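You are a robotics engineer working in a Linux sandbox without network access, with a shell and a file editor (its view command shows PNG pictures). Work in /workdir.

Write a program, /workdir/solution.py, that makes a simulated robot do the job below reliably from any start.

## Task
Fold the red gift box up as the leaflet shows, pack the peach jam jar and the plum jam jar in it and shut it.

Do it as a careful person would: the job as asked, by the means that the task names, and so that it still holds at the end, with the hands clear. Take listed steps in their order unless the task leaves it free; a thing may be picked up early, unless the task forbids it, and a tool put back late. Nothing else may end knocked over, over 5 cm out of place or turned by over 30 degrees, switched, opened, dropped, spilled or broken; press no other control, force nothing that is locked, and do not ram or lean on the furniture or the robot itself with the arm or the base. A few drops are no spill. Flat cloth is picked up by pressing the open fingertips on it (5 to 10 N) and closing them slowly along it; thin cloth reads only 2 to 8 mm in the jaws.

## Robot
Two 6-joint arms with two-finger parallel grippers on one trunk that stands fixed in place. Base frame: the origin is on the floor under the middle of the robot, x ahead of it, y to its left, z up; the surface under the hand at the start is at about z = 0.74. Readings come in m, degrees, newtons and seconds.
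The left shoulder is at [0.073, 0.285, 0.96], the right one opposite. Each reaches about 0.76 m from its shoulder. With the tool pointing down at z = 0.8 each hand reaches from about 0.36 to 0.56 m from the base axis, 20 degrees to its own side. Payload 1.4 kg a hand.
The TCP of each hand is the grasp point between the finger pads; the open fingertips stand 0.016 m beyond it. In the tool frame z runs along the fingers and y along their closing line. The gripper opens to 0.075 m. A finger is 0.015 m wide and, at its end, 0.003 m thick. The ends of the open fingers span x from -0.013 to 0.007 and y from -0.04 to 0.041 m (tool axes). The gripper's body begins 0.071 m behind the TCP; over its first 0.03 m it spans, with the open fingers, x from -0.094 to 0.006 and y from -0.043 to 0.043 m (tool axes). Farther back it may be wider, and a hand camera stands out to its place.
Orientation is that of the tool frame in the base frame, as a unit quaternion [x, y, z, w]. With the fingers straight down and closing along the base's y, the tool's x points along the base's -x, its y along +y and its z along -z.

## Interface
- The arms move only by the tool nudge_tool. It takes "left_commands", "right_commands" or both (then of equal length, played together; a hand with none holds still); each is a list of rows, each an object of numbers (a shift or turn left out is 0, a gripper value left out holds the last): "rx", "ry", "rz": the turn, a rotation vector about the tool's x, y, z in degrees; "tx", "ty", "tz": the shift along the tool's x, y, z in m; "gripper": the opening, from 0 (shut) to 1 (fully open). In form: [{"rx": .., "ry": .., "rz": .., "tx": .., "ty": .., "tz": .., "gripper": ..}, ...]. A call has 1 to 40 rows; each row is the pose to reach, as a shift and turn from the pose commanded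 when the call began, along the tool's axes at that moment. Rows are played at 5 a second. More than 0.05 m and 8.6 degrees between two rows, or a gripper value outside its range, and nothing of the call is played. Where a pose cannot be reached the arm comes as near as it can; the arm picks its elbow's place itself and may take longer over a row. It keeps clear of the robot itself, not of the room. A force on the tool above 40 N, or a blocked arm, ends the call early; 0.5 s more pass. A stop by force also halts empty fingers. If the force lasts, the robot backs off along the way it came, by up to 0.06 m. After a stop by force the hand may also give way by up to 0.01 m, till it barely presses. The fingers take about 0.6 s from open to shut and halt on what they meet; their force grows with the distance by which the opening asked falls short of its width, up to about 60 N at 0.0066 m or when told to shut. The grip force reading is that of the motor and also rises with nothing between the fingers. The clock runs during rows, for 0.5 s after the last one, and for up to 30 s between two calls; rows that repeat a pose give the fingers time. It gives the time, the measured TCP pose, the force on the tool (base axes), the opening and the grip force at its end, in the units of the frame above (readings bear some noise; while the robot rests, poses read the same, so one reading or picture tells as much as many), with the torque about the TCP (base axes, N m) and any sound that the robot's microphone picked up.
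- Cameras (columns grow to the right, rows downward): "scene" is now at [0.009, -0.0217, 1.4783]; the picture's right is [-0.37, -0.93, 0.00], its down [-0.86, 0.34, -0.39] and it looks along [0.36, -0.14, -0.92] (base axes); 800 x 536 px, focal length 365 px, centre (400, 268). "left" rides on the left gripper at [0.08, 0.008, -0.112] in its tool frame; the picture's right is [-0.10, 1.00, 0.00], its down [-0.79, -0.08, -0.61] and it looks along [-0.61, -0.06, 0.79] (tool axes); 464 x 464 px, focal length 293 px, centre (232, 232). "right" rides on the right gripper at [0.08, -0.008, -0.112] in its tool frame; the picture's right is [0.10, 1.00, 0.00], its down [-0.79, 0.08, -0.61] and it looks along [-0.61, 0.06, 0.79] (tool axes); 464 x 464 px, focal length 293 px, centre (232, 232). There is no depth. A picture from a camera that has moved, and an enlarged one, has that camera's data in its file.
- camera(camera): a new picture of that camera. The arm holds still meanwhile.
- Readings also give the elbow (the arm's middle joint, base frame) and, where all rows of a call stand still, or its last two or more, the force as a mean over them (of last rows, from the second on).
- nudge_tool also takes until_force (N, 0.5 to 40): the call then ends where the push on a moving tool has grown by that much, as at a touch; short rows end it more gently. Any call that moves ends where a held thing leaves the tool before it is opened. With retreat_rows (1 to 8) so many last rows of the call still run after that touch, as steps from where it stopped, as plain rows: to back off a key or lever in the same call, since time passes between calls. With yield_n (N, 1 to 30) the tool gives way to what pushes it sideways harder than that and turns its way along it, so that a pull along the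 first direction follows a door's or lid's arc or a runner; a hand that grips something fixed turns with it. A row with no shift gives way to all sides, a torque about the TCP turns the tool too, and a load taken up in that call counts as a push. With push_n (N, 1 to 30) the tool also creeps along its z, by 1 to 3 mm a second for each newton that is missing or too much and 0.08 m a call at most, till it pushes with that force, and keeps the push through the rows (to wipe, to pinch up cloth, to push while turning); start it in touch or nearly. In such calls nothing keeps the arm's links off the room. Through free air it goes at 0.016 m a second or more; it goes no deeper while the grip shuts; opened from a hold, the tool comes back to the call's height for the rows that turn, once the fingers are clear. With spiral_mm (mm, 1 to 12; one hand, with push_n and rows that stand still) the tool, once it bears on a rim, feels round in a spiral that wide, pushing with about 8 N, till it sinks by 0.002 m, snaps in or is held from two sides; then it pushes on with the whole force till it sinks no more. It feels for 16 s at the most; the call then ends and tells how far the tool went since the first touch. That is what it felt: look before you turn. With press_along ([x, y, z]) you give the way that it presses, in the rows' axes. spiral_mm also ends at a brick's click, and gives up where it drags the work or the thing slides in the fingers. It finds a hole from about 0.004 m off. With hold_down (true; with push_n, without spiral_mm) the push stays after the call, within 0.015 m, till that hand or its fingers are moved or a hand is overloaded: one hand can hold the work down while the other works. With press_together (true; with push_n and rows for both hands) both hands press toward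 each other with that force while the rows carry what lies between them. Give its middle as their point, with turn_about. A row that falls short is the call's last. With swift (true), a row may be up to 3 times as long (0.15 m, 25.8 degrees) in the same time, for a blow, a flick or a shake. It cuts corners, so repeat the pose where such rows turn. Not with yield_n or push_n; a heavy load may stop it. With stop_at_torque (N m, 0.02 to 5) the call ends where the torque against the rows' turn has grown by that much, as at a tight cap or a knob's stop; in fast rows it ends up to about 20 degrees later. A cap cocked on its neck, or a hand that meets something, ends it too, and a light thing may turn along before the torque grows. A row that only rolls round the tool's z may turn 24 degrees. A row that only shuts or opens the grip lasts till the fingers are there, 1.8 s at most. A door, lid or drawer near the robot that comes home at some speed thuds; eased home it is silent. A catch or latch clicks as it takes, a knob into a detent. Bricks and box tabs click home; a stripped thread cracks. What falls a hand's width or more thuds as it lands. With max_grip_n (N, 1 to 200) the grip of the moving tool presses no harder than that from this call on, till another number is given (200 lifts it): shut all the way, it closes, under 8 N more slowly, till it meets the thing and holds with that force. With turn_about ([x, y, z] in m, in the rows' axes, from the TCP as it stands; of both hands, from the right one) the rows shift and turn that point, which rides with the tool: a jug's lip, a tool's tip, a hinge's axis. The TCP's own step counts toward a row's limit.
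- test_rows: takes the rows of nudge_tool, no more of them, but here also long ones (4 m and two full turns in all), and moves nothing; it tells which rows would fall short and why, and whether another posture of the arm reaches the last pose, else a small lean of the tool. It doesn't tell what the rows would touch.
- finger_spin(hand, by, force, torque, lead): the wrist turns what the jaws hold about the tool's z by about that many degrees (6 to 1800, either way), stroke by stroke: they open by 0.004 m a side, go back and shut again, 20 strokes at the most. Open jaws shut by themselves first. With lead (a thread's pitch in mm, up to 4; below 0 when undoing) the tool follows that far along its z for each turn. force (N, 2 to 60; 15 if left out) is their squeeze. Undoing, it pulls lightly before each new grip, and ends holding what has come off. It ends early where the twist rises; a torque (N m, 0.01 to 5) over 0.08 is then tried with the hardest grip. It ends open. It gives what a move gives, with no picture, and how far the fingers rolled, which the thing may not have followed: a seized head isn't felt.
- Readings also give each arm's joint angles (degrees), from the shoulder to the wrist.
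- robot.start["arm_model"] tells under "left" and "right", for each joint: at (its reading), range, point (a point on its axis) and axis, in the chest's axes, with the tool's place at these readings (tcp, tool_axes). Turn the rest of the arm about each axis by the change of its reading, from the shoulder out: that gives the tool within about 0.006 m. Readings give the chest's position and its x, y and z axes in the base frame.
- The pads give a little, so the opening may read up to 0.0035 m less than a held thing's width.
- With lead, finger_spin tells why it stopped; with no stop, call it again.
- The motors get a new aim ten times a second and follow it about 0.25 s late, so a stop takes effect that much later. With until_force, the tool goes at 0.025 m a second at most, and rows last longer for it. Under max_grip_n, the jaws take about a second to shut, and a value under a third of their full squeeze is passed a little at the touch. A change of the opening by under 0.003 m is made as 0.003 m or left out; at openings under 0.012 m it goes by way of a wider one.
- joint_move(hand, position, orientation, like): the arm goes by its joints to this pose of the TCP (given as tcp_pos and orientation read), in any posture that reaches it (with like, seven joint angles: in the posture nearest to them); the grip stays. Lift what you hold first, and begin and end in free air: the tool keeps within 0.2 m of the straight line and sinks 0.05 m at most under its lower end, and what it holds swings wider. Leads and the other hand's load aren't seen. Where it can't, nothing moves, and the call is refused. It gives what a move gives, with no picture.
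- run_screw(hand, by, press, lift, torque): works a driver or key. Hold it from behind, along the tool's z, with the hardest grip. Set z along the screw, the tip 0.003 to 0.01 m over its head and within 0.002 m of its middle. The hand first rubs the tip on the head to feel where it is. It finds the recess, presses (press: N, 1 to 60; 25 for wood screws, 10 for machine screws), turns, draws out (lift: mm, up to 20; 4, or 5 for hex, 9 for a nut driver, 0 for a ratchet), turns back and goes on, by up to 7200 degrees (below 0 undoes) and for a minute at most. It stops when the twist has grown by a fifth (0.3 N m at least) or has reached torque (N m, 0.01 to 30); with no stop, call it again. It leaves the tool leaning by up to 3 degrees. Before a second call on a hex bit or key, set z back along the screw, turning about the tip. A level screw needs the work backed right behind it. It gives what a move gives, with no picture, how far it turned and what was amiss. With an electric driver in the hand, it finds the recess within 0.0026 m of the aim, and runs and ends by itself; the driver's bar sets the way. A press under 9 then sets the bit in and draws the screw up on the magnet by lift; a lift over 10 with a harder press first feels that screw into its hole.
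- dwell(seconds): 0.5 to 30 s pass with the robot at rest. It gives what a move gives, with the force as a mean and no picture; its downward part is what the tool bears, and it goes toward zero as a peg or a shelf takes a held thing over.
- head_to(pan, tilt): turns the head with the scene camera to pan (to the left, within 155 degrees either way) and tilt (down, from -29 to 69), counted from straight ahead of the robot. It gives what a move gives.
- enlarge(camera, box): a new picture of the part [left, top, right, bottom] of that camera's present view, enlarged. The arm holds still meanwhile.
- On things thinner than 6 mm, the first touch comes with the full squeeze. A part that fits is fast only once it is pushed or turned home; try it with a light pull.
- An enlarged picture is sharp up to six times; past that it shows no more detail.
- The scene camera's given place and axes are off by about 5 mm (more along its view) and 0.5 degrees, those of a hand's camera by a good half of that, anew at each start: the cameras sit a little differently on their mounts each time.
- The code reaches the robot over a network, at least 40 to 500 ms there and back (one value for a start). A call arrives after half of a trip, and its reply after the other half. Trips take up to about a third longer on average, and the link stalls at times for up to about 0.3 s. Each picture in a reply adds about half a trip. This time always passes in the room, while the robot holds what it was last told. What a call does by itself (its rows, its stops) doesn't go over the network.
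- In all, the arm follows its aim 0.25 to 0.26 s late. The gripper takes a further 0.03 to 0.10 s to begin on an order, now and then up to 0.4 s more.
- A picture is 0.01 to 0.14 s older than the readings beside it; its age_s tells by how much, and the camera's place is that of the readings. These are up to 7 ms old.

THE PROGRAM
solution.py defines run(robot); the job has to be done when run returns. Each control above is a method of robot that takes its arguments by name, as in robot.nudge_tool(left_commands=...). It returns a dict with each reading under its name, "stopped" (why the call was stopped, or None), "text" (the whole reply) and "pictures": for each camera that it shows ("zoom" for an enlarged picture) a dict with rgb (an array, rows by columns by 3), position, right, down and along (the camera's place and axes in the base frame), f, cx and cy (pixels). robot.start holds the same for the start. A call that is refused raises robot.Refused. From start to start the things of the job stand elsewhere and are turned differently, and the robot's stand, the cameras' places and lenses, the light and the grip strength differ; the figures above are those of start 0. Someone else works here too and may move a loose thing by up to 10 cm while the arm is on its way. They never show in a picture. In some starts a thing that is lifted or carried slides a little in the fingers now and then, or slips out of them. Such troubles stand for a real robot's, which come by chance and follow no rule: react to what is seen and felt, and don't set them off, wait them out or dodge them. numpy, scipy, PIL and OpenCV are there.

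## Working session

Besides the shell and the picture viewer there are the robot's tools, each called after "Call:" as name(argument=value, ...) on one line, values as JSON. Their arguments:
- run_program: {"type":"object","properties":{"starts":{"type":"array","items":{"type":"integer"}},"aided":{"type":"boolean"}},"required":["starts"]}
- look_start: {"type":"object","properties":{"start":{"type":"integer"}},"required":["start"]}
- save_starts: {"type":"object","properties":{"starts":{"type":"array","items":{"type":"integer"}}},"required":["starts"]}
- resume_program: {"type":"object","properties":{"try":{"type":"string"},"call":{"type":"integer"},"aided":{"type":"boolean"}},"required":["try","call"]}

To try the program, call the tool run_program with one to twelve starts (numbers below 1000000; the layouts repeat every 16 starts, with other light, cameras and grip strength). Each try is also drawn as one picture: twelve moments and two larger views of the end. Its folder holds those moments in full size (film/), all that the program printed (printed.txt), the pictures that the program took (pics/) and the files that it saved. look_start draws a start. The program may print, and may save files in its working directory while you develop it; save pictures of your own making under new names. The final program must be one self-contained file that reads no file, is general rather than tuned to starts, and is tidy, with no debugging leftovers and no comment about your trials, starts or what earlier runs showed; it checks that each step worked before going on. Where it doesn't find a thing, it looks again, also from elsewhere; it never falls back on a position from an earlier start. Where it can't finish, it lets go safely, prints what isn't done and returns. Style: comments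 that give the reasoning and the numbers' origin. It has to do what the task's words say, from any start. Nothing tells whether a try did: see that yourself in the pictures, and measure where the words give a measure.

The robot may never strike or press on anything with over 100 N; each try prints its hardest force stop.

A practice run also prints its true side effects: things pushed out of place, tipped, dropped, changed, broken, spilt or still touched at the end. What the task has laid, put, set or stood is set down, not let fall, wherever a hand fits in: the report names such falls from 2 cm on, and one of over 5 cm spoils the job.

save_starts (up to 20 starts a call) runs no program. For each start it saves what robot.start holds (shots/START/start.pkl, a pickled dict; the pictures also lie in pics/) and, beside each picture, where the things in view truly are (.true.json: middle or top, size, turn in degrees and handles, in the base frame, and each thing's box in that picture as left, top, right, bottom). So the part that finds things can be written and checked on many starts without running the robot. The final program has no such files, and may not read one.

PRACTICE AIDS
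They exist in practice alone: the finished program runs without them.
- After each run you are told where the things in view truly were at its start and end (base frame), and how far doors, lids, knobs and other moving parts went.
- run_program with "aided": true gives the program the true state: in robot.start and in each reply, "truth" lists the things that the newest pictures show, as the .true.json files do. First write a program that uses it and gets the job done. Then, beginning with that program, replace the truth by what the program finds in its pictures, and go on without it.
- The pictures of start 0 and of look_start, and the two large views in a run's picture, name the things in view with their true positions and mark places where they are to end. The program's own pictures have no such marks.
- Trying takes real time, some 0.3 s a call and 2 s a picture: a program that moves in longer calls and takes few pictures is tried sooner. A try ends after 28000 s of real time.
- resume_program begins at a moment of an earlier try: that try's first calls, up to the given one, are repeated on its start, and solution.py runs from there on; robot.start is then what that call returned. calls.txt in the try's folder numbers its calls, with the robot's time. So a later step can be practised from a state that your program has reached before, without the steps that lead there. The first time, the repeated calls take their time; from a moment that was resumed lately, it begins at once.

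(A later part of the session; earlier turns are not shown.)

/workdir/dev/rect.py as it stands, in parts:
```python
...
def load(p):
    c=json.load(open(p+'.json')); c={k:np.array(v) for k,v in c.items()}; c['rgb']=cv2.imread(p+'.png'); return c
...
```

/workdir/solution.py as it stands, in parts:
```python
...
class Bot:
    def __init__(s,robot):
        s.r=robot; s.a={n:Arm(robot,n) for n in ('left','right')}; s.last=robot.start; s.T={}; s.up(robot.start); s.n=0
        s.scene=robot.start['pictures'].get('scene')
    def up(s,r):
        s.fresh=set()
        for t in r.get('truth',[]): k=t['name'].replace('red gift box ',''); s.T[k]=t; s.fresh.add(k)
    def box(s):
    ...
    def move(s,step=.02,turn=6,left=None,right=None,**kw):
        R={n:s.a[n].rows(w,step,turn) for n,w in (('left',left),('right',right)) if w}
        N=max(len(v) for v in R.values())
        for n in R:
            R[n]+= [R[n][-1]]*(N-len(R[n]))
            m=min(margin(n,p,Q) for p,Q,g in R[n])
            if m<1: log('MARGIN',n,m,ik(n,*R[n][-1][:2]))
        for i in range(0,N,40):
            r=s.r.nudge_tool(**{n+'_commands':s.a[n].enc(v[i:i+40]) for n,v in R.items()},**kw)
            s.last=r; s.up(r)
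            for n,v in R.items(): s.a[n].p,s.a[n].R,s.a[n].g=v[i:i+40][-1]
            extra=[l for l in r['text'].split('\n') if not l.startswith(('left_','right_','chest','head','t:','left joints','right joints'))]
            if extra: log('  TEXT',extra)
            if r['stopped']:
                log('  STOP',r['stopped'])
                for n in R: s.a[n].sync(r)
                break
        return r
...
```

View /workdir/pics/m.png

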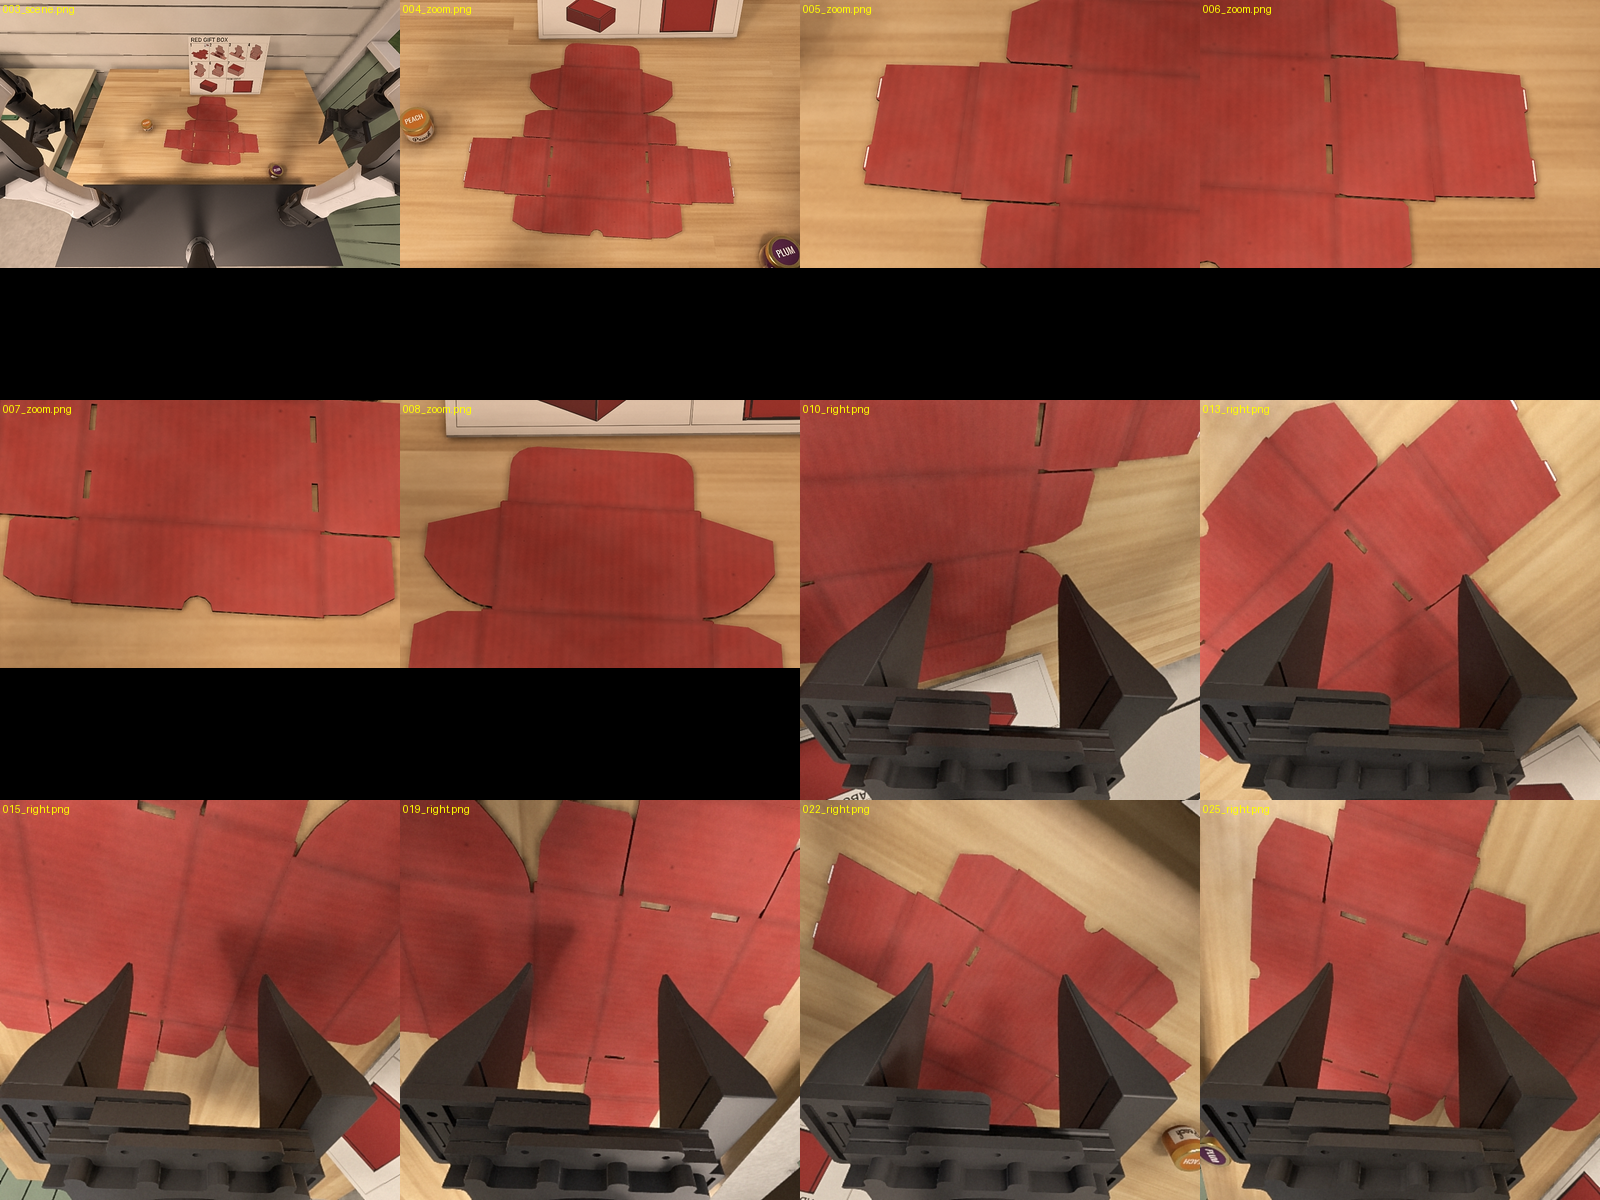

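```bash
cd /workdir; cat > dev/cal.py <<'EOF'
import sys,pickle; sys.path.insert(0,'dev')
import numpy as np
from scipy.spatial.transform import Rotation as Rot
np.set_printoptions(precision=2,suppress=True,linewidth=200)
SIDE={'left':-1,'right':1}
R0=np.array([[0,0,1.],[0,1,0],[-1,0,0]])
X,Y,Z=np.eye(3)
def T(a,d): return Rot.from_rotvec(np.radians(d)*a).as_matrix()
def chain(hand,q):
    """joint points, axes (for +q), tcp, R  (mm)"""
    s=SIDE[hand]; P=[];A=[]
    p=np.array([60,-300*s,960.]); R=np.eye(3)
    for ax,off,q0,nxt in ((s*Z,0,0,(20,0,0)),(Y,0,0,(0,0,264)),(Y,0,-90,(245,0,60)),(Y,0,0,(73.9,0,0)),(-s*Z,0,-90,(0,0,0)),(s*X,0,0,(0,0,0))):
        P.append(p); A.append(R@ax); R=R@T(ax,q[len(P)-1]+q0); p=p+R@np.array(nxt,float)
    R=R@R0
    return np.array(P),np.array(A),p+R@[44,0,166.4],R
def grav(P,A,tcp,R):
    com=[P[1],(P[1]+P[2])/2,(P[2]+P[3])/2,(P[3]+P[4])/2,P[4],P[4]+R@[0,0,60]]; m=[0,1.2,.9,.4,.35,.7]
    return np.array([sum(np.cross(com[k]-P[j],[0,0,-9.81*m[k]])@A[j] for k in range(j,6))/1000 for j in range(6)])
if __name__=='__main__':
  D=pickle.load(open('dev/pnp.pkl','rb'))
  for st in D:
    for hand in ('right','left'):
        rows=[]
        for h,rd,pic,eye,Rc,H,piv,a,b,s in D[st]:
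            if h!=hand: continue
            q=np.array(rd[h+'_joint angles'])[[0,1,3,4,5,6]]; P,A,tcp,R=chain(h,q)
            e0=np.array(pic['position'])*1000; Rc0=Rot.from_matrix(np.c_[pic['right'],pic['down'],pic['along']]).as_matrix()
            w=Rot.from_matrix(Rc@Rc0.T).as_rotvec(); d=eye-(piv+Rot.from_rotvec(w).apply(e0-piv))
            Jq=np.r_[np.cross(A,piv-P).T,A.T]*np.pi/180
            Jm=np.c_[np.r_[R,np.zeros((3,3))],np.r_[np.cross(R.T,piv-e0).T,R]*np.pi/180]
            g=grav(P,A,tcp,R)
            rows.append((np.r_[d,w],Jq,Jm,g,H,a/b,s,q,np.linalg.norm(tcp-np.array(rd[h+'_tcp_pos'])*1000)))
        for name in ('offs','offs+flex','offs+lash','all','all+gain'):
            good=np.array([r[5]>.6 for r in rows]); 
            for it in range(3):
                Hs=0;gs=0;JJ=[]
                for k,(y,Jq,Jm,g,H,fr,s,q,_) in enumerate(rows):
                    J=[Jq,Jm,np.r_[np.eye(3),np.zeros((3,3))],np.r_[np.cross(Z,[0,0,0.]),Z][:,None]*np.pi/180]; pr=[1.5]*6+[2]*3+[.3]*3+[.5,.5,.2,.4]
                    if 'flex' in name or 'all' in name: J.append(Jq*g); pr+=[1,.2,.2,1,1,1]
                    if 'lash' in name or 'all' in name: J.append(Jq*np.tanh(g/.05)); pr+=[.4]*6
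                    if 'gain' in name: J+=[Jq*np.sin(np.radians(q)),Jq*np.cos(np.radians(q))]; pr+=[.5]*12
                    J=np.hstack(J); JJ.append(J)
                    W=np.linalg.inv(np.linalg.inv(H)*4+np.diag([.5]*3+[.002]*3)**2)*good[k]
                    Hs=Hs+J.T@W@J; gs=gs+J.T@W@y
                x=np.linalg.solve(Hs+np.diag(1/np.array(pr)**2),gs)
                res=np.array([r[0]-J@x for r,J in zip(rows,JJ)]); res[:,3:]*=57.3
                good=(np.linalg.norm(res[:,:3],axis=1)<4)&np.array([r[5]>.5 for r in rows])
            print(st,hand,name,good.sum(),'rms',np.sqrt((res[good]**2).mean(0)),'dq',x[:6],'mount',x[6:12],'box',x[12:16],x[16:])
EOF
python3 dev/cal.py
```

```text
2 right offs 15 rms [0.49 1.   0.92 0.21 0.15 0.15] dq [-0.78 -0.13  0.09  1.1  -0.28  2.16] mount [-0.91  1.04  3.16 -0.1  -0.05  0.04] box [ 1.26  0.22  0.08 -0.07] []
2 right offs+flex 15 rms [0.44 0.89 0.82 0.21 0.14 0.15] dq [-0.81 -0.62  0.46  1.2  -0.29  2.09] mount [-0.82  1.22  4.15 -0.11 -0.07  0.03] box [ 1.2   0.23  0.01 -0.13] [ 0.    0.04 -0.1   0.56  0.02  0.  ]
2 right offs+lash 15 rms [0.38 0.95 0.88 0.21 0.14 0.15] dq [-0.79 -0.1   0.01  1.04 -0.29  2.04] mount [-0.85  1.13  3.31 -0.12 -0.05  0.03] box [ 1.08  0.08  0.07 -0.18] [ 0.   -0.01  0.    0.16 -0.05  0.  ]
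2 right all 15 rms [0.41 0.87 0.82 0.2  0.13 0.15] dq [-0.8  -0.5   0.8   1.12 -0.3   2.06] mount [-0.82  1.14  3.97 -0.1  -0.06  0.03] box [ 1.18  0.25  0.02 -0.15] [ 0.    0.04 -0.19  0.2   0.16  0.    0.   -0.04  0.06  0.17 -0.03  0.  ]
2 right all+gain 15 rms [0.38 0.76 0.8  0.19 0.11 0.16] dq [-0.7  -0.47  0.31  1.37 -0.92  2.09] mount [-0.61  1.22  3.41 -0.1  -0.09  0.03] box [ 0.79  0.09  0.02 -0.14] [ 0.    0.04 -0.07 -0.12  0.06  0.    0.   -0.03  0.02  0.18  0.01  0.   -0.3   0.07 -0.23 -0.14  0.68 -0.05  0.04  0.16 -0.1  -0.13 -0.01 -0.02]
2 left offs 18 rms [0.81 1.37 1.12 0.28 0.18 0.2 ] dq [ 0.52  0.28  0.17 -0.34  1.99  2.3 ] mount [-1.6   0.19 -0.65 -0.06  0.04 -0.12] box [ 0.71 -0.29  0.11  0.02] []
2 left offs+flex 18 rms [0.55 1.22 0.95 0.21 0.16 0.2 ] dq [ 0.54 -0.87  0.1  -0.31  2.03  2.35] mount [-1.77  0.39  1.81 -0.04  0.04 -0.13] box [ 0.85 -0.34 -0.02 -0.02] [0.   0.07 0.04 0.87 0.54 0.  ]
2 left offs+lash 18 rms [0.62 1.34 1.15 0.25 0.16 0.2 ] dq [ 0.51  0.23  0.07 -0.41  1.96  2.21] mount [-1.65  0.26  0.03 -0.05  0.04 -0.12] box [ 0.44 -0.08  0.13  0.1 ] [ 0.    0.02  0.    0.25 -0.01  0.  ]
2 left all 18 rms [0.5  1.23 0.97 0.19 0.16 0.2 ] dq [ 0.55 -0.86  0.31 -0.32  2.04  2.31] mount [-1.83  0.38  2.04 -0.01  0.01 -0.13] box [ 0.94 -0.3  -0.    0.02] [ 0.    0.07 -0.01  0.68 -0.62  0.    0.   -0.06  0.02  0.14  0.19  0.  ]
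2 left all+gain 18 rms [0.46 0.96 0.95 0.19 0.15 0.22] dq [ 0.54 -0.2  -0.1  -0.15  1.69  2.31] mount [-1.79  0.28  0.56 -0.   -0.03 -0.12] box [ 0.55  0.2  -0.01  0.03] [ 0.    0.05  0.02  0.22 -0.57  0.    0.   -0.01 -0.01  0.17  0.2   0.   -0.48 -0.21  0.08 -0.27  0.38  0.05  0.43 -0.06  0.12  0.06  0.11  0.02]
13 right offs 15 rms [0.81 1.27 1.27 0.23 0.16 0.2 ] dq [-0.29  0.6   0.08  0.49  0.9   0.55] mount [-2.   -1.18 -0.91 -0.21 -0.18  0.09] box [ 1.87 -0.03  0.   -0.07] []
13 right offs+flex 16 rms [0.73 1.2  1.12 0.16 0.18 0.19] dq [-0.33 -0.08 -0.99  0.77  0.75  0.58] mount [-2.42 -0.84  3.1  -0.02 -0.23  0.07] box [ 1.81  0.07 -0.01 -0.02] [ 0.    0.02  0.22  0.99  0.04 -0.  ]
13 right offs+lash 16 rms [0.67 1.2  1.32 0.22 0.15 0.19] dq [-0.3   0.46 -0.03  0.62  0.76  0.48] mount [-2.16 -1.06  0.4  -0.09 -0.3   0.08] box [ 1.96  0.07 -0.03 -0.15] [ 0.    0.03 -0.    0.24 -0.11 -0.  ]
13 right all 16 rms [0.68 1.16 1.11 0.14 0.17 0.19] dq [-0.32 -0.04 -1.28  0.79  0.73  0.57] mount [-2.47 -0.9   3.2   0.   -0.26  0.08] box [ 1.78  0.09 -0.01 -0.04] [ 0.    0.01  0.29  0.64  0.36 -0.    0.   -0.   -0.09  0.13 -0.04 -0.  ]
13 right all+gain 16 rms [0.79 0.85 0.89 0.13 0.16 0.19] dq [-0.42 -0.46 -0.6   0.32  0.37  0.58] mount [-2.68 -0.86  2.06  0.06 -0.29  0.08] box [ 1.31 -0.22 -0.01 -0.04] [ 0.    0.12  0.38  0.79  0.08 -0.    0.   -0.03 -0.04  0.13 -0.01 -0.   -0.25 -0.66 -1.26  0.56  0.3   0.1   0.34  0.11 -0.75 -0.13  0.08 -0.09]
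13 left offs 14 rms [1.32 1.62 1.38 0.23 0.26 0.18] dq [ 0.48 -1.47  2.06 -3.75 -0.25 -1.5 ] mount [ 6.07 -0.79 -4.11 -0.23 -0.22  0.13] box [-4.59 -0.06  0.02  1.32] []
13 left offs+flex 18 rms [1.07 1.65 1.19 0.26 0.4  0.18] dq [ 0.32 -3.88  2.25 -3.63 -0.33 -1.53] mount [ 5.6  -0.52 -2.65 -0.16 -0.23  0.12] box [-3.63 -0.97 -0.07  1.13] [ 0.    0.21  0.07  0.29  1.23 -0.  ]
13 left offs+lash 15 rms [1.26 1.56 1.52 0.23 0.27 0.17] dq [ 0.47 -1.4   2.03 -3.78 -0.29 -1.61] mount [ 5.68 -0.76 -4.47 -0.28 -0.24  0.13] box [-4.59 -0.27  0.07  1.43] [ 0.   -0.1   0.14 -0.08  0.06 -0.  ]
13 left all 18 rms [1.06 1.65 1.19 0.25 0.4  0.18] dq [ 0.32 -3.63  2.15 -3.62 -0.34 -1.55] mount [ 5.58 -0.53 -2.6  -0.16 -0.25  0.12] box [-3.6  -0.95 -0.07  1.16] [ 0.    0.21  0.06  0.41  0.96 -0.    0.   -0.26  0.15 -0.03  0.05 -0.  ]
13 left all+gain 19 rms [0.83 1.52 1.31 0.26 0.37 0.16] dq [-0.29 -2.05  3.48 -3.89 -0.99 -1.57] mount [ 4.84 -0.71 -4.25 -0.17 -0.17  0.12] box [-3.22 -1.29  0.01  1.23] [ 0.    0.01  0.05 -0.01 -0.01 -0.    0.   -0.15  0.25 -0.06  0.12 -0.    0.3   0.07 -0.67 -0.81  0.67 -0.03  0.54 -0.25  1.07  0.49 -0.01 -0.08]
10 right offs 17 rms [0.76 1.09 1.34 0.16 0.17 0.2 ] dq [-0.84  0.71 -0.14  0.9  -1.14  1.89] mount [-0.86  0.71 -1.7   0.25  0.36  0.04] box [ 0.29 -0.94  0.11 -0.01] []
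10 right offs+flex 17 rms [0.67 0.76 1.13 0.17 0.11 0.19] dq [-0.78 -0.33 -0.6   0.71 -1.04  2.13] mount [-1.25  0.42 -0.09  0.26  0.35  0.07] box [ 0.52 -0.8   0.    0.22] [ 0.    0.06  0.16  0.68 -0.06  0.  ]
10 right offs+lash 17 rms [0.7  1.06 1.32 0.18 0.17 0.2 ] dq [-0.82  0.73 -0.21  0.48 -1.12  1.9 ] mount [-0.89  0.69 -1.9   0.24  0.35  0.05] box [ 0.2  -1.05  0.09 -0.01] [ 0.    0.05 -0.01  0.46 -0.06 -0.  ]
10 right all 17 rms [0.68 0.76 1.13 0.16 0.11 0.19] dq [-0.78 -0.33 -0.56  0.82 -1.04  2.13] mount [-1.25  0.41 -0.    0.26  0.35  0.07] box [ 0.54 -0.78  0.    0.21] [ 0.    0.06  0.16  0.7  -0.69  0.    0.   -0.02 -0.04 -0.12  0.1   0.  ]
10 right all+gain 17 rms [0.65 0.69 1.07 0.15 0.11 0.18] dq [-0.71 -0.94 -0.42  0.99 -1.07  2.3 ] mount [-1.31  0.3  -0.75  0.27  0.33  0.08] box [ 0.56 -0.67  0.02  0.24] [ 0.    0.11  0.16  0.49 -0.24  0.    0.   -0.07 -0.03  0.    0.14  0.   -0.27 -0.28 -0.17 -0.39  0.   -0.04  0.13  0.57  0.21 -0.15 -0.19 -0.33]
10 left offs 12 rms [1.51 1.25 1.25 0.29 0.31 0.11] dq [-2.37  1.31 -2.68  5.22 -2.25  0.46] mount [-1.55 -0.4  -3.36  0.04  0.67 -0.01] box [ 3.35 -2.56 -0.05 -1.13] []
10 left offs+flex 13 rms [1.48 1.63 0.91 0.35 0.29 0.12] dq [-2.15  2.56 -2.67  5.93 -2.29  0.18] mount [ 0.51 -0.34 -1.53  0.02  0.57 -0.01] box [ 3.39 -1.96  0.09 -0.67] [ 0.   -0.08 -0.25  1.58 -0.06 -0.  ]
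10 left offs+lash 10 rms [1.37 1.57 1.25 0.33 0.2  0.11] dq [-2.11  1.14 -2.91  5.53 -2.2   0.26] mount [-1.02  1.35 -0.31  0.24  0.62 -0.08] box [ 2.42 -1.68  0.06 -0.8 ] [ 0.    0.08 -0.21  0.31  0.13 -0.  ]
10 left all 13 rms [1.5  1.64 0.88 0.37 0.27 0.12] dq [-2.16  2.35 -2.34  5.97 -2.36  0.15] mount [ 0.51 -0.31 -1.28 -0.02  0.57 -0.01] box [ 3.33 -1.98  0.09 -0.65] [ 0.   -0.08 -0.3   1.54 -1.36 -0.    0.    0.17 -0.17  0.02  0.25 -0.  ]
10 left all+gain 16 rms [1.17 1.35 1.18 0.29 0.34 0.2 ] dq [-0.89  2.53 -4.3   5.31 -1.83  0.52] mount [ 1.73 -0.67 -4.17 -0.09  0.23  0.01] box [ 3.64 -0.79 -0.03 -0.53] [ 0.    0.    0.13  0.8  -0.77 -0.    0.    0.18 -0.31  0.06  0.39 -0.   -1.52 -0.11 -0.15  0.9  -0.55  0.14 -0.45 -0.18 -0.98 -0.18 -0.46 -0.33]
```

```bash
cd /workdir; cat runs/009_start2/pics/010_right.json; echo; python3 - <<'EOF'
import pickle,sys; sys.path.insert(0,'dev')
from cal import *
D,T=pickle.load(open('runs/009_start2/data.pkl','rb'))
d=D[8]; print({k:v for k,v in d[1].items() if k!='rgb'}); print(d[2])
e=[]
for d in D[6:]:
    h=d[0]; rd=d[2]; q=np.array(rd[h+'_joint angles'])[[0,1,3,4,5,6]]; P,A,tcp,R=chain(h,q)
    e.append(np.r_[tcp-np.array(rd[h+'_tcp_pos'])*1000,R.T@(np.array(d[1]['position'])*1000-tcp)])
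e=np.array(e); print(e[:22].mean(0),e[:22].std(0),e[22:].mean(0))
EOF
cat dev/e5.py; cat runs/008_start2/log.txt | cut -c1-200 | head -20
```

```text
{"position": [0.4078, -0.0656, 0.9237], "right": [-0.038, 0.9443, 0.3268], "down": [0.7125, -0.2037, 0.6715], "along": [0.7006, 0.2584, -0.6651], "f": 292.8, "cx": 232.0, "cy": 232.0, "age_s": 0.044}
{'position': array([0.46, 0.04, 0.95]), 'right': array([0.98, 0.21, 0.01]), 'down': array([ 0.16, -0.78,  0.6 ]), 'along': array([ 0.14, -0.59, -0.8 ]), 'f': 292.8, 'cx': 232.0, 'cy': 232.0, 'age_s': 0.024}
{'stopped': None, 'text': "t: 14.9\nleft_tcp_pos: [0.2702, 0.4709, 0.9714]\nleft_orientation: [-0.17, 0.985, 0.003, -0.001]\nleft_wrist_force: [0.2, -0.2, 0.0]\nleft_wrist_torque: [0.02, 0.03, 0.0]\nleft_grip_width: 0.0751\nleft_grip_force: 0.0\nleft_joint angles: [-36.2, 8.8, 0.0, 97.1, 74.1, 90.3, -16.7]\nleft_elbow: [0.109, 0.3359, 1.2209]\nright_tcp_pos: [0.4798, -0.0412, 0.8344]\nright_orientation: [0.665, 0.747, 0.008, 0.0]\nright_wrist_force: [2.3, 1.3, 0.2]\nright_wrist_torque: [0.03, 0.03, 0.02]\nright_grip_width: 0.0751\nright_grip_force: 0.0\nright_joint angles: [26.7, 51.2, 0.0, 64.2, 63.7, 89.7, 110.1]\nright_elbow: [0.2619, -0.1979, 1.1249]\nright joints allow a turn about the tool's z of: [0.0, -70.0]\nchest position: [0.0002, 0.0001, 0.96]\nchest axes: [[1.0, 0.0, 0.0], [0.0, 1.0, 0.0], [0.0, 0.0, 1.0]]\nhead pan, tilt: [-0.1, 60.0]", 't': 14.9, 'left_tcp_pos': [0.2702, 0.4709, 0.9714], 'left_orientation': [-0.17, 0.985, 0.003, -0.001], 'left_wrist_force': [0.2, -0.2, 0.0], 'left_wrist_torque': [0.02, 0.03, 0.0], 'left_grip_width': 0.0751, 'left_grip_force': 0.0, 'left_joint angles': [-36.2, 8.8, 0.0, 97.1, 74.1, 90.3, -16.7], 'left_elbow': [0.109, 0.3359, 1.2209], 'right_tcp_pos': [0.4798, -0.0412, 0.8344],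 'right_orientation': [0.665, 0.747, 0.008, 0.0], 'right_wrist_force': [2.3, 1.3, 0.2], 'right_wrist_torque': [0.03, 0.03, 0.02], 'right_grip_width': 0.0751, 'right_grip_force': 0.0, 'right_joint angles': [26.7, 51.2, 0.0, 64.2, 63.7, 89.7, 110.1], 'right_elbow': [0.2619, -0.1979, 1.1249], "right joints allow a turn about the tool's z of": [0.0, -70.0], 'chest position': [0.0002, 0.0001, 0.96], 'chest axes': [[1.0, 0.0, 0.0], [0.0, 1.0, 0.0], [0.0, 0.0, 1.0]], 'head pan, tilt': [-0.1, 60.0]}
[   0.03    0.04    0.07   79.9    -7.49 -111.44] [0.24 0.25 0.22 0.45 0.32 0.21] [   0.1     0.      0.09   80.18    8.13 -111.57]
def run(robot):
    b=Bot(robot); b.box(); U,V=b.Rb[:,0],b.Rb[:,1]
    robot.head_to(pan=-10,tilt=60); b.look()
    RL=rv(V*-25)@frame(-UP,x=-V)
    b.move(left=[tip(b.B(-60,-85,150),RL),tip(b.B(-60,-85,15),RL)],step=.04)
    b.move(left=[tip(b.B(-66,-88,-30),RL)]); b.show('left'); b.box()
    F=Flap(b,'right',b.B(90,-85,1.5),U,52,-V)
    F.go([F.pose((70,120),0)],step=.04)
    F.pick(); now=lambda k:b.T[k]['now']
    for th in (60,90,110,130,150,175):
        w=F.fold(min(now('right front ear'),80),th)
        if th==175: b.zoom(b.B(80,-85,0),.08)
        F.leave(w,th)
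        if th in(90,175):
            for i in range(2):
                r=robot.dwell(seconds=20); b.last=r; b.up(r); b.show('right','dwell')
    # the side wall by its far edge
    b.move(left=[tip(b.B(-66,-88,30),RL),tip(b.B(20,0,30),RL),tip(b.B(20,0,10),RL)]); b.move(left=[tip(b.B(14,-3,-30),RL)]); b.box()
    F=Flap(b,'right',b.B(168,0,1.5),U,67,-V)
    F.pick(); b.look('right')
    for th in (60,90,120):
        w=F.fold(min(now('right inner wall')+now('right wall top')+now('right outer wall'),80),th); b.look('right')
        F.leave(w,th)
    b.look()
 l t 6.0 tip [-57.9 -83.9   4.4] err [ 7.1  4.3 33.9] rot [-3.6  1.2  0.2] F [-4.8 -1.  15.1] w 0.0 |  | box [0. 0. 2.] -94.0 0
pressed r t 17.1 tip [144.4 -85.6  -1. ] err [18.2 -0.5  5. ] rot [-4.1  0.6  0.3] F [ 3.1 -0.4  4.1] w 0.0 |  | box [1. 0. 2.] -94.0 0
carried r t 18.9 tip [138.7 -86.3  18.1] err [16.9 -1.2 -3.9] rot [-3.8  0.6  0.6] F [ 2.6 -0.5 -0.6] w 0.0 | rfe=20 | box [1. 0. 2.] -94.0 0
off r t 20.1 tip [161.1 -83.5  30.3] err [ 0.9  1.5 -0.9] rot [-0.8  0.   0.1] F [-0.8  0.7 -0.1] w 0.0 | rfe=4 | box [1. 0. 2.] -94.0 0
fold 60 r t 24.8 tip [116.1 -84.5  34.4] err [1.7 0.4 0.6] rot [-0.3 -0.2  0.1] F [-0.1  0.2  0.6] w 0.0 | rfe=5 | box [1. 0. 2.] -94.0 0
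rest r t 26.6 tip [156.5 -84.2  68.9] err [-0.5  0.9  0.4] rot [-0.2  0.2  0.1] F [ 0.2 -0.2 -0.7] w 0.0 | rfe=5 | box [1. 0. 2.] -94.0 0
fold 90 r t 31.9 tip [100.2 -89.5  38.7] err [ 5.5 -4.2 -2.7] rot [-0.9  1.   0.3] F [ 0.8 -0.1 -0.2] w 0.0 | rfe=79 | box [1. 0. 2.] -94.0 0
rest r t 33.7 tip [157.5 -84.6  67.3] err [ 0.4  0.4 -1.2] rot [-0.2 -0.1 -0.1] F [ 0.   1.2 -1.4] w 0.0 | rfe=38 | box [1. 0. 2.] -94.0 0
dwell r t 54.2 tip [157.8 -85.   67.4] err [ 0.7 -0.  -1.1] rot [-0.2 -0.1 -0.3] F [-0.1  0.9 -0.4] w 0.0 | rfe=38 | box [2. 0. 2.] -94.0 0
dwell r t 74.8 tip [157.8 -85.4  67.5] err [ 0.8 -0.4 -1. ] rot [-0.2 -0.1 -0.3] F [-0.5  1.   0.2] w 0.0 | rfe=38 | box [2. 0. 2.] -94.0 0
fold 110 r t 79.3 tip [ 86.4 -86.8  39.9] err [ 5.6 -1.8 -0.7] rot [-1.1 -0.  -0.1] F [ 1.2 -0.9  0.4] w 0.0 | rfe=99 | box [2. 0. 2.] -94.0 0
rest r t 81.2 tip [156.8 -85.4  68.3] err [-0.2 -0.5 -0.2] rot [-0.1 -0.1 -0. ] F [-0.7  0.4 -0.6] w 0.0 | rfe=50 | box [2. 0. 2.] -94.0 0
fold 130 r t 86.2 tip [ 70.8 -86.8  35.1] err [ 2.8 -1.7  0.1] rot [-0.8  0.4  0. ] F [0.4 0.4 1.1] w 0.0 | rfe=122 | box [2. 0. 2.] -94.0 0
rest r t 88.3 tip [157.3 -85.1  66.4] err [ 0.3 -0.1 -2.1] rot [-0.4  0.  -0.3] F [-0.1  1.  -0.5] w 0.0 | rfe=62 | box [2. 0. 2.] -94.0 0
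fold 150 r t 93.8 tip [ 61.  -86.1  27.1] err [ 3.4 -1.1  1.7] rot [-0.2  0.2 -0. ] F [-0.3  0.6  0.9] w 0.0 | rfe=141 | box [3. 0. 2.] -94.0 0
rest r t 96.4 tip [157.7 -83.7  67.5] err [ 0.6  1.3 -1. ] rot [-0.4  0.1 -0.1] F [ 0.1  0.9 -0.3] w 0.0 | rfe=73 | box [3. 0. 2.] -94.0 0
fold 175 r t 102.6 tip [ 51.  -86.   12.5] err [ 0.6 -0.9  3. ] rot [0.4 0.2 0.2] F [ 1.1 -0.5  0.3] w 0.0 | rfe=166 | box [3. 0. 2.] -94.0 0
rest r t 106.0 tip [157.5 -84.3  66.9] err [ 0.4  0.7 -1.6] rot [-0.4 -0.2 -0. ] F [-0.6  1.3 -0.2] w 0.0 | rfe=89 | box [3. 0. 2.] -94.0 0
dwell r t 126.6 tip [157.6 -84.6  66.8] err [ 0.5  0.4 -1.7] rot [-0.2 -0.1 -0.1] F [-1.   0.9  0.1] w 0.0 | rfe=89 | box [3. 0. 2.] -94.0 0
dwell r t 147.1 tip [157.7 -84.8  66.8] err [ 0.6  0.2 -1.7] rot [-0.2 -0.1 -0.1] F [-0.1 -0.1  0. ] w 0.0 | rfe=89 | box [4. 1. 2.] -94.0 0
```

```bash
cd /workdir; cat > dev/lib2.py <<'EOF'
import numpy as np, pickle, time
from scipy.spatial.transform import Rotation as Rot
np.set_printoptions(precision=1, suppress=True, linewidth=200)
X,Y,Z=np.eye(3)
def turn(axis,deg):
    a=np.asarray(axis,float); c,s=np.cos(np.radians(deg)),np.sin(np.radians(deg))
    return c*np.eye(3)+s*np.array([[0,-a[2],a[1]],[a[2],0,-a[0]],[-a[1],a[0],0]])+(1-c)*np.outer(a,a)
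def unit(v): v=np.array(v,float); return v/np.linalg.norm(v)
def logR(R): return np.degrees(Rot.from_matrix(R).as_rotvec())
def expR(w): return Rot.from_rotvec(np.radians(w)).as_matrix()
def sind(a): return np.sin(np.radians(a))
def cosd(a): return np.cos(np.radians(a))
def frame(z,x=None,y=None):
    z=unit(z)
    if x is not None: x=unit(x-z*(z@x)); y=np.cross(z,x)
    else: y=unit(y-z*(z@y)); x=np.cross(y,z)
    return np.c_[x,y,z]
DOWN=np.diag([-1.,1,-1]); TIP=16.
SIDE={'left':-1,'right':1}
FLANGE=np.array([[0,0,1.],[0,1,0],[-1,0,0]]); WRIST_TO_TIP=np.array([44,0,166.4+TIP])
LO=np.array([-148,-88,2,-88,2,-118.]); HI=np.array([173,118,175,88,178,118.])
KP=np.array([80,80,80,10,10,10.])
def chain(hand,q):
    s=SIDE[hand]; P=[];A=[]; p=np.array([60,-300*s,960.]); R=np.eye(3)
    for a,(ax,q0,nxt) in zip(q,((s*Z,0,(20,0,0)),(Y,0,(0,0,264)),(Y,-90,(245,0,60)),(Y,0,(73.9,0,0)),(-s*Z,-90,(0,0,0)),(s*X,0,(0,0,0)))):
        P.append(p); A.append(R@ax); R=R@turn(ax,a+q0); p=p+R@nxt
    R=R@FLANGE
    return p+R@WRIST_TO_TIP,R,np.array(P),np.array(A)
def ik(hand,p,R):
    s=SIDE[hand]; W=p-R@WRIST_TO_TIP-np.array([60,-300*s,960.])
    az=np.arctan2(W[1],W[0]); c,n=np.cos(az),np.sin(az)
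    M=np.array([[c,n,0],[-n,c,0],[0,0,1]])@R@FLANGE.T
    psi=np.arcsin(np.clip(M[1,0],-1,1)); phi=np.arctan2(-M[2,0],M[0,0]); rho=np.arctan2(-M[1,2],M[1,1])
    r=np.hypot(W[0],W[1])-20-73.9*np.cos(phi); h=W[2]+73.9*np.sin(phi); d=np.hypot(r,h)
    a,b=264,np.hypot(245,60)
    if d>a+b-2: return None
    q2=np.pi/2-np.arctan2(h,r)-np.arccos(np.clip((a*a+d*d-b*b)/(2*a*d),-1,1))
    q4=np.pi-np.arccos(np.clip((a*a+b*b-d*d)/(2*a*b),-1,1))+np.arctan2(60,245)
    return np.degrees([s*az,q2,q4,phi-q2-q4+np.pi/2,np.pi/2-s*psi,s*rho])
def margin(hand,p,R):
    q=ik(hand,p,R)
    return -99 if q is None else min((q-LO).min(),(HI-q).min())
def weight_torque(p,R,P,A):
    com=np.array([(P[1]+P[2])/2,(P[2]+P[3])/2,(P[3]+P[4])/2,P[4],P[4]+R[:,2]*60]); m=np.array([1.2,.9,.4,.35,.7])
    return np.array([np.cross((m[max(j-1,0):,None]*(com[max(j-1,0):]-P[j])).sum(0),-9.81*Z)@A[j] for j in range(6)])/1000
FLEX=np.array([.05,.05,.12,.7,.3,0])
CAL={2:{'right':[-.8,-.35,-.2,1.1,-.29,2.1],'left':[.54,-.6,-.1,-.3,2.03,2.33]},13:{'right':[-.33,-.2,-.7,.75,.75,.58],'left':[.3,-2.3,2,-3.63,-.33,-1.53]}}
LOG=open('log.txt','w')
def log(*a): print(*a,file=LOG); LOG.flush()
REC=[]
class Pose:
    def __init__(s,p,R,g=0,F=(0,0,0)): s.p,s.R,s.g,s.F=np.array(p,float),R,g,np.array(F,float)
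    def but(s,dp=0,g=None,F=None): return Pose(s.p+dp,s.R,s.g if g is None else g,s.F if F is None else F)
    def towards(s,o,f): return Pose(s.p+(o.p-s.p)*f,s.R@expR(logR(s.R.T@o.R)*f),s.g+(o.g-s.g)*f,s.F+(o.F-s.F)*f)
class Arm:
    def __init__(s,st,name,cal):
        s.name=name; s.dq=np.array(cal); s.read(st); s.sync(); s.aim.g=s.width
    def error(s,q,F=np.zeros(3)):
        p,R,P,A=chain(s.name,q); push=(np.cross(A,p-P)@F)/1000
        return s.dq+FLEX*(weight_torque(p,R,P,A)-push),push
    def read(s,st):
        n=s.name; R=Rot.from_quat(st[n+'_orientation']).as_matrix(); p=np.array(st[n+'_tcp_pos'])*1000+R[:,2]*TIP
        s.raw=(p,R); s.q=ik(n,p,R); s.F=np.array(st[n+'_wrist_force']); s.M=np.array(st[n+'_wrist_torque']); s.width=st[n+'_grip_width']*1000
        s.p,s.R=chain(n,s.q+s.error(s.q,s.aim.F if hasattr(s,'aim') else np.zeros(3))[0])[:2]
    def sync(s):
        s.cmd=s.raw; s.aim=Pose(s.p,s.R,s.aim.g if hasattr(s,'aim') else 0)
    def command(s,w):
        q=ik(s.name,w.p,w.R)
        if q is None: raise RuntimeError(f'out of reach {s.name} {w.p}')
        e,push=s.error(q,w.F); q=q-e+np.degrees(push/KP)
        if min((q-LO).min(),(HI-q).min())<1: log('MARGIN',s.name,q)
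        return chain(s.name,q)[:2]
    def rows(s,wps,step,deg):
        out=[]; a=s.aim; c=s.cmd
        for w in wps:
            c1=s.command(w); n=int(max(1,np.ceil(np.linalg.norm(c1[0]-c[0])/step),np.ceil(np.linalg.norm(logR(c[1].T@c1[1]))/deg)))
            for i in range(1,n+1): m=a.towards(w,i/n); out.append((m,s.command(m)))
            a,c=w,c1
        return out
    def enc(s,rows):
        o=[]; p0,R0=s.cmd
        for w,(p,R) in rows:
            t=R0.T@(p-R[:,2]*TIP-p0+R0[:,2]*TIP)/1000; r=logR(R0.T@R)
            o.append(dict(zip(('tx','ty','tz','rx','ry','rz','gripper'),map(float,(*t,*r,np.clip(w.g/75,0,1))))))
        return o
    def swing(s,w,frm=None):
        a=frm or s.aim; q0=ik(s.name,a.p,a.R); q1=ik(s.name,w.p,w.R); n=int(np.abs(q1-q0).max()/4)+1
        return [Pose(*chain(s.name,q0+(q1-q0)*i/n)[:2],w.g) for i in range(1,n+1)]
PARK={'left':Pose([270,470,955],turn(Z,20)@DOWN),'right':Pose([270,-470,955],turn(Z,-20)@DOWN)}
SHORT={'right front ear':'fearR','left front ear':'fearL','right back ear':'bearR','left back ear':'bearL','front wall':'front','back wall':'back','lid':'lid','tuck flap':'tuck','tuck':'tuck',
  'right outer wall':'outerR','left outer wall':'outerL','right wall top':'topR','left wall top':'topL','right inner wall':'innerR','left inner wall':'innerL','right lid wing':'wingR','left lid wing':'wingL'}
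class Bot:
    def __init__(s,robot,start=2):
        s.r=robot; s.a={n:Arm(robot.start,n,CAL[start][n]) for n in ('left','right')}; s.last=robot.start; s.T={}; s.ang={}; s.up(robot.start)
        s.scene=robot.start['pictures'].get('scene')
    def up(s,r):
        s.fresh=set()
        for t in r.get('truth',[]):
            k=t['name'].replace('red gift box ',''); s.T[k]=t
            if 'now' in t: k=SHORT.get(k,k); s.ang[k]=t['now']; s.fresh.add(k)
    def box(s):
        b=s.T['red gift box']; h=s.T.get('back wall'); s.Rb=turn(Z,b['yaw']); s.cb=np.array(b['centre'])*1000; s.cb[2]=740
        s.U,s.V=s.Rb[:,0],s.Rb[:,1]; s.cb[:2]+=0
    def B(s,u,v,z): return s.cb+s.Rb@np.array([u,v,z])
    def move(s,step=20,deg=6,left=None,right=None,**kw):
        R={n:s.a[n].rows(w,step,deg) for n,w in (('left',left),('right',right)) if w}
        N=max(len(v) for v in R.values())
        for n in R: R[n]+=[R[n][-1]]*(N-len(R[n]))
        for i in range(0,N,40):
            r=s.r.nudge_tool(**{n+'_commands':s.a[n].enc(v[i:i+40]) for n,v in R.items()},**kw)
            s.last=r; s.up(r)
            for n,v in R.items(): s.a[n].aim,s.a[n].cmd=v[i:i+40][-1]
            for n,a in s.a.items(): a.read(r)
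            for n in R: a=s.a[n]; REC.append((n,ik(n,*a.cmd),a.q,a.F,a.M,a.aim.F))
            extra=[l for l in r['text'].split('\n') if not l.startswith(('left_','right_','chest','head','t:','left joints','right joints'))]
            if extra: log('  TEXT',extra)
            if r['stopped']:
                log('  STOP',r['stopped'])
                for n in R: s.a[n].sync()
                break
        return r
    def go(s,n,w,**k): return s.move(**{n:w},**k)
    def angles(s): return ' '.join(f'{k}={s.ang[k]:.0f}' for k in sorted(s.fresh) if abs(s.ang[k])>.6)
    def show(s,n,tag=''):
        a=s.a[n]; b=s.T['red gift box']; L=s.Rb.T
        log(tag,n[0],'t%.0f'%s.last['t'],'tip',L@(a.p-s.cb),'err',L@(a.p-a.aim.p),'F',L@a.F,'w%.0f'%a.width,'|',s.angles(),'| box',(L@(np.array(b['centre'])*1000-s.cb))[:2].round(0),b['yaw'],b['tilt'])
    def look(s,cam='scene'):
        r=s.r.camera(camera=cam); s.up(r)
        if cam=='scene': s.scene=r['pictures']['scene']
        return r['pictures'][cam]
    def zoom(s,P,half):
        c=s.scene; d=np.array(P)/1000-c['position']; z=d@c['along']
        x=d@c['right']/z*c['f']+c['cx']; y=d@c['down']/z*c['f']+c['cy']; h=half/1000/z*c['f']
        r=s.r.enlarge(camera='scene',box=[int(max(0,x-h*1.49)),int(max(0,y-h)),int(min(800,x+h*1.49)),int(min(536,y+h))]); s.up(r)
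        return r['pictures']['zoom']
    def park(s,*names):
        names=names or ('left','right')
        s.move(**{n:s.a[n].swing(PARK[n]) for n in names},step=45,deg=8)
    def reach(s,n,w,high=80):
        a=s.a[n]; up=a.aim.but(Z*max(0,740+high-a.aim.p[2]),F=(0,0,0)); top=w.but(Z*max(0,740+high-w.p[2]))
        s.go(n,[up]+a.swing(top,up)+[w],step=40,deg=8)
    def touch(s,n,w,F=1.5):
        """w: pose with the tip on the surface"""
        a=s.a[n]; s.go(n,[w.but(Z*5)],step=5); s.go(n,[w.but(-Z*2,F=-Z*F)],step=2); s.show(n,'touch')
        return a.p[2]
    def hold(s,n,u,v,R,F=10):
        w=Pose(s.B(u,v,3),R); s.reach(n,w.but(Z*15)); z=s.touch(n,w); w.p=s.a[n].p.copy()
        s.go(n,[w.but(F=-Z*F)],step=6); s.show(n,'hold')
EOF
cat > dev/e7.py <<'EOF'
def lift(b,n,H,o,r,x,top=50,comp=5,tilt=lambda th:0,step=5,down=3):
    ax=np.cross(o,Z); R0=frame(-Z,x=x); a=b.a[n]
    def at(th,d=0,F=(0,0,0)):
        e=o*cosd(th)+Z*sind(th); nrm=np.cross(ax,e); R=turn(ax,-tilt(th))@R0; back=np.cross(ax,R[:,2])
        return Pose(H+e*(r+d)-nrm*1.5+back*3,R,0,F[0]*-e+F[1]*nrm)
    b.reach(n,at(0,9,(0,0)).but(Z*15),60); dz=b.touch(n,at(0,9,(0,0)))-740
    H=H+Z*dz
    b.go(n,[at(0,9,(0,0)).but(Z*1),at(0,0,(2,0)).but(Z*0),at(0,0,(2,-down)),at(0,0,(comp,-down/2))],step=3); b.show(n,'pressed')
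    e=(a.p-at(0,0,(0,0)).p)@o; r+=e
    b.go(n,[at(th,0,(comp,min(1,th/15))) for th in np.arange(step,top+1,step)]); b.show(n,'carried')
    b.go(n,[at(top,20,(0,0))]); b.show(n,'off')
def run(robot):
    b=Bot(robot); b.box(); U,V=b.U,b.V
    b.park(); robot.head_to(pan=0,tilt=60); b.look()
    for n,m,s,t in (('right','left',1,'R'),('left','right',-1,'L')):
        RH=turn(V,-30*s)@frame(-Z,x=-V)
        b.hold(m,-50*s,-85,RH,12); b.box()
        lift(b,n,b.B(90*s,-85,1.5),U*s,52,-V,tilt=(lambda th:0) if s>0 else (lambda th:-th))
        b.reach(n,Pose(b.B(200*s,0,80),DOWN))
        b.hold(m,-50*s,85,RH,12); b.box()
        lift(b,n,b.B(90*s,85,1.5),U*s,52,-V,tilt=(lambda th:10+th*.5) if s>0 else (lambda th:-5-th*.5))
        b.look()
        b.reach(m,Pose(b.B(-150*s,0,100),DOWN)); b.reach(n,Pose(b.B(150*s,0,100),DOWN))
    pickle.dump(REC,open('rec.pkl','wb'))
EOF
cat dev/lib2.py dev/e7.py > solution.py
```

```text
(no output)
```

Call:
run_program(starts=[2], aided=true)

```text
start 2: the program crashed; ended at 101 s after 42 calls; force stops 0; side effects: jam box back is still touched; picture: runs/010_start2/film.png
truly, at the start (base frame, m): red gift box middle [0.408, -0.059, 0.741], turned -94.0 degrees; peach jam jar middle [0.488, 0.273, 0.761], turned -65.0 degrees; red gift box inside top [0.412, -0.059, 0.743], turned -94.0 degrees; plum jam jar middle [0.243, -0.339, 0.761], turned -74.0 degrees; red gift box right front ear middle [0.312, -0.168, 0.741], turned to -0.0 degrees (shut 90.0, open 0.0); red gift box right wall top middle [0.397, -0.223, 0.741], turned to 0.0 degrees (shut 90.0, open 0.0); red gift box right inner wall middle [0.395, -0.26, 0.741], turned to 0.0 degrees (shut 90.0, open 0.0); red gift box right outer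 wall middle [0.4, -0.186, 0.741], turned to -0.0 degrees (shut 90.0, open 0.0); red gift box right back ear middle [0.489, -0.179, 0.741], turned to 0.0 degrees (shut 90.0, open 0.0); red gift box front wall middle [0.318, -0.053, 0.741], turned to 0.0 degrees (shut 90.0, open 0.0); red gift box back wall middle [0.498, -0.064, 0.741], turned to -0.0 degrees (shut 90.0, open 0.0); red gift box right lid wing middle [0.58, -0.177, 0.741], turned to 0.0 degrees (shut 90.0, open 0.0); red gift box left front ear middle [0.326, 0.062, 0.741], turned to -0.0 degrees (shut 90.0, open 0.0); red gift box lid middle [0.587, -0.07, 0.741], turned to -0.0 degrees (shut 90.0, open 0.0); red gift box left outer wall middle [0.416, 0.069, 0.741], turned to -0.0 degrees (shut 90.0, open 0.0); red gift box left back ear middle [0.504, 0.051, 0.741], turned to 0.0 degrees (shut 90.0, open 0.0)
truly, at the end (base frame, m): red gift box middle [0.403, -0.055, 0.742], turned -94.0 degrees; peach jam jar middle [0.488, 0.273, 0.761], turned -65.0 degrees; red gift box inside top [0.407, -0.056, 0.743], turned -94.0 degrees; plum jam jar middle [0.243, -0.339, 0.761], turned -74.0 degrees; red gift box back wall middle [0.494, -0.061, 0.741], turned to -0.0 degrees (shut 90.0, open 0.0); red gift box right back ear middle [0.485, -0.176, 0.742], turned to 0.0 degrees (shut 90.0, open 0.0); red gift box left inner wall middle [0.415, 0.146, 0.742], turned to -0.0 degrees (shut 90.0, open 0.0); red gift box left wall top middle [0.413, 0.109, 0.742], turned to -0.0 degrees (shut 90.0, open 0.0); red gift box right lid wing middle [0.575, -0.173, 0.742], turned to 0.0 degrees (shut 90.0, open 0.0); red gift box lid middle [0.582, -0.066, 0.741], turned to 0.0 degrees (shut 90.0, open 0.0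); red gift box left outer wall middle [0.411, 0.072, 0.742], turned to 0.0 degrees (shut 90.0, open 0.0); red gift box right outer wall middle [0.395, -0.183, 0.742], turned to 0.0 degrees (shut 90.0, open 0.0); red gift box right wall top middle [0.393, -0.22, 0.742], turned to 0.0 degrees (shut 90.0, open 0.0); red gift box left back ear middle [0.499, 0.054, 0.742], turned to 0.0 degrees (shut 90.0, open 0.0); red gift box left front ear middle [0.321, 0.065, 0.746], turned to 11.0 degrees (shut 90.0, open 0.0); red gift box right inner wall middle [0.391, -0.257, 0.742], turned to 0.0 degrees (shut 90.0, open 0.0)
truly, parts that move: red gift box right front ear turns from 90 (shut) to 0 (open) degrees: -0 at the start, -0 to 9.4 on the way, 9.4 at the end; red gift box right wall top turns from 90 (shut) to 0 (open) degrees: 0 at the start, 0 to 0 on the way, 0 at the end; red gift box right inner wall turns from 90 (shut) to 0 (open) degrees: 0 at the start, 0 to 0 on the way, 0 at the end; red gift box right outer wall turns from 90 (shut) to 0 (open) degrees: -0 at the start, -0 to -0 on the way, 0 at the end; red gift box right back ear turns from 90 (shut) to 0 (open) degrees: 0 at the start, 0 to 0 on the way, 0 at the end; red gift box front wall turns from 90 (shut) to 0 (open) degrees: 0 at the start, 0 to 0 on the way, -0 at the end; red gift box back wall turns from 90 (shut) to 0 (open) degrees: -0 at the start, -0 to -0 on the way, -0 at the end; red gift box right lid wing turns from 90 (shut) to 0 (open) degrees: 0 at the start, 0 to 0 on the way, 0 at the end
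Traceback (most recent call last):
  File "solution.py", line 169, in run
    lift(b,n,b.B(90*s,85,1.5),U*s,52,-V,tilt=(lambda th:10+th*.5) if s>0 else (lambda th:-5-th*.5))
    ~~~~^^^^^^^^^^^^^^^^^^^^^^^^^^^^^^^^^^^^^^^^^^^^^^^^^^^^^^^^^^^^^^^^^^^^^^^^^^^^^^^^^^^^^^^^^^^
  File "solution.py", line 154, in lift
    b.reach(n,at(0,9,(0,0)).but(Z*15),60); dz=b.touch(n,at(0,9,(0,0)))-740
    ~~~~~~~^^^^^^^^^^^^^^^^^^^^^^^^^^^^^^
  File "solution.py", line 141, in reach
    s.go(n,[up]+a.swing(top,up)+[w],step=40,deg=8)
                ~~~~~~~^^^^^^^^
  File "solution.py", line 87, in swing
    a=frm or s.aim; q0=ik(s.name,a.p,a.R); q1=ik(s.name,w.p,w.R); n=int(np.abs(q1-q0).max()/4)+1
                                                                               ~~^~~
TypeError: unsupported operand type(s) for -: 'NoneType' and 'float'
```

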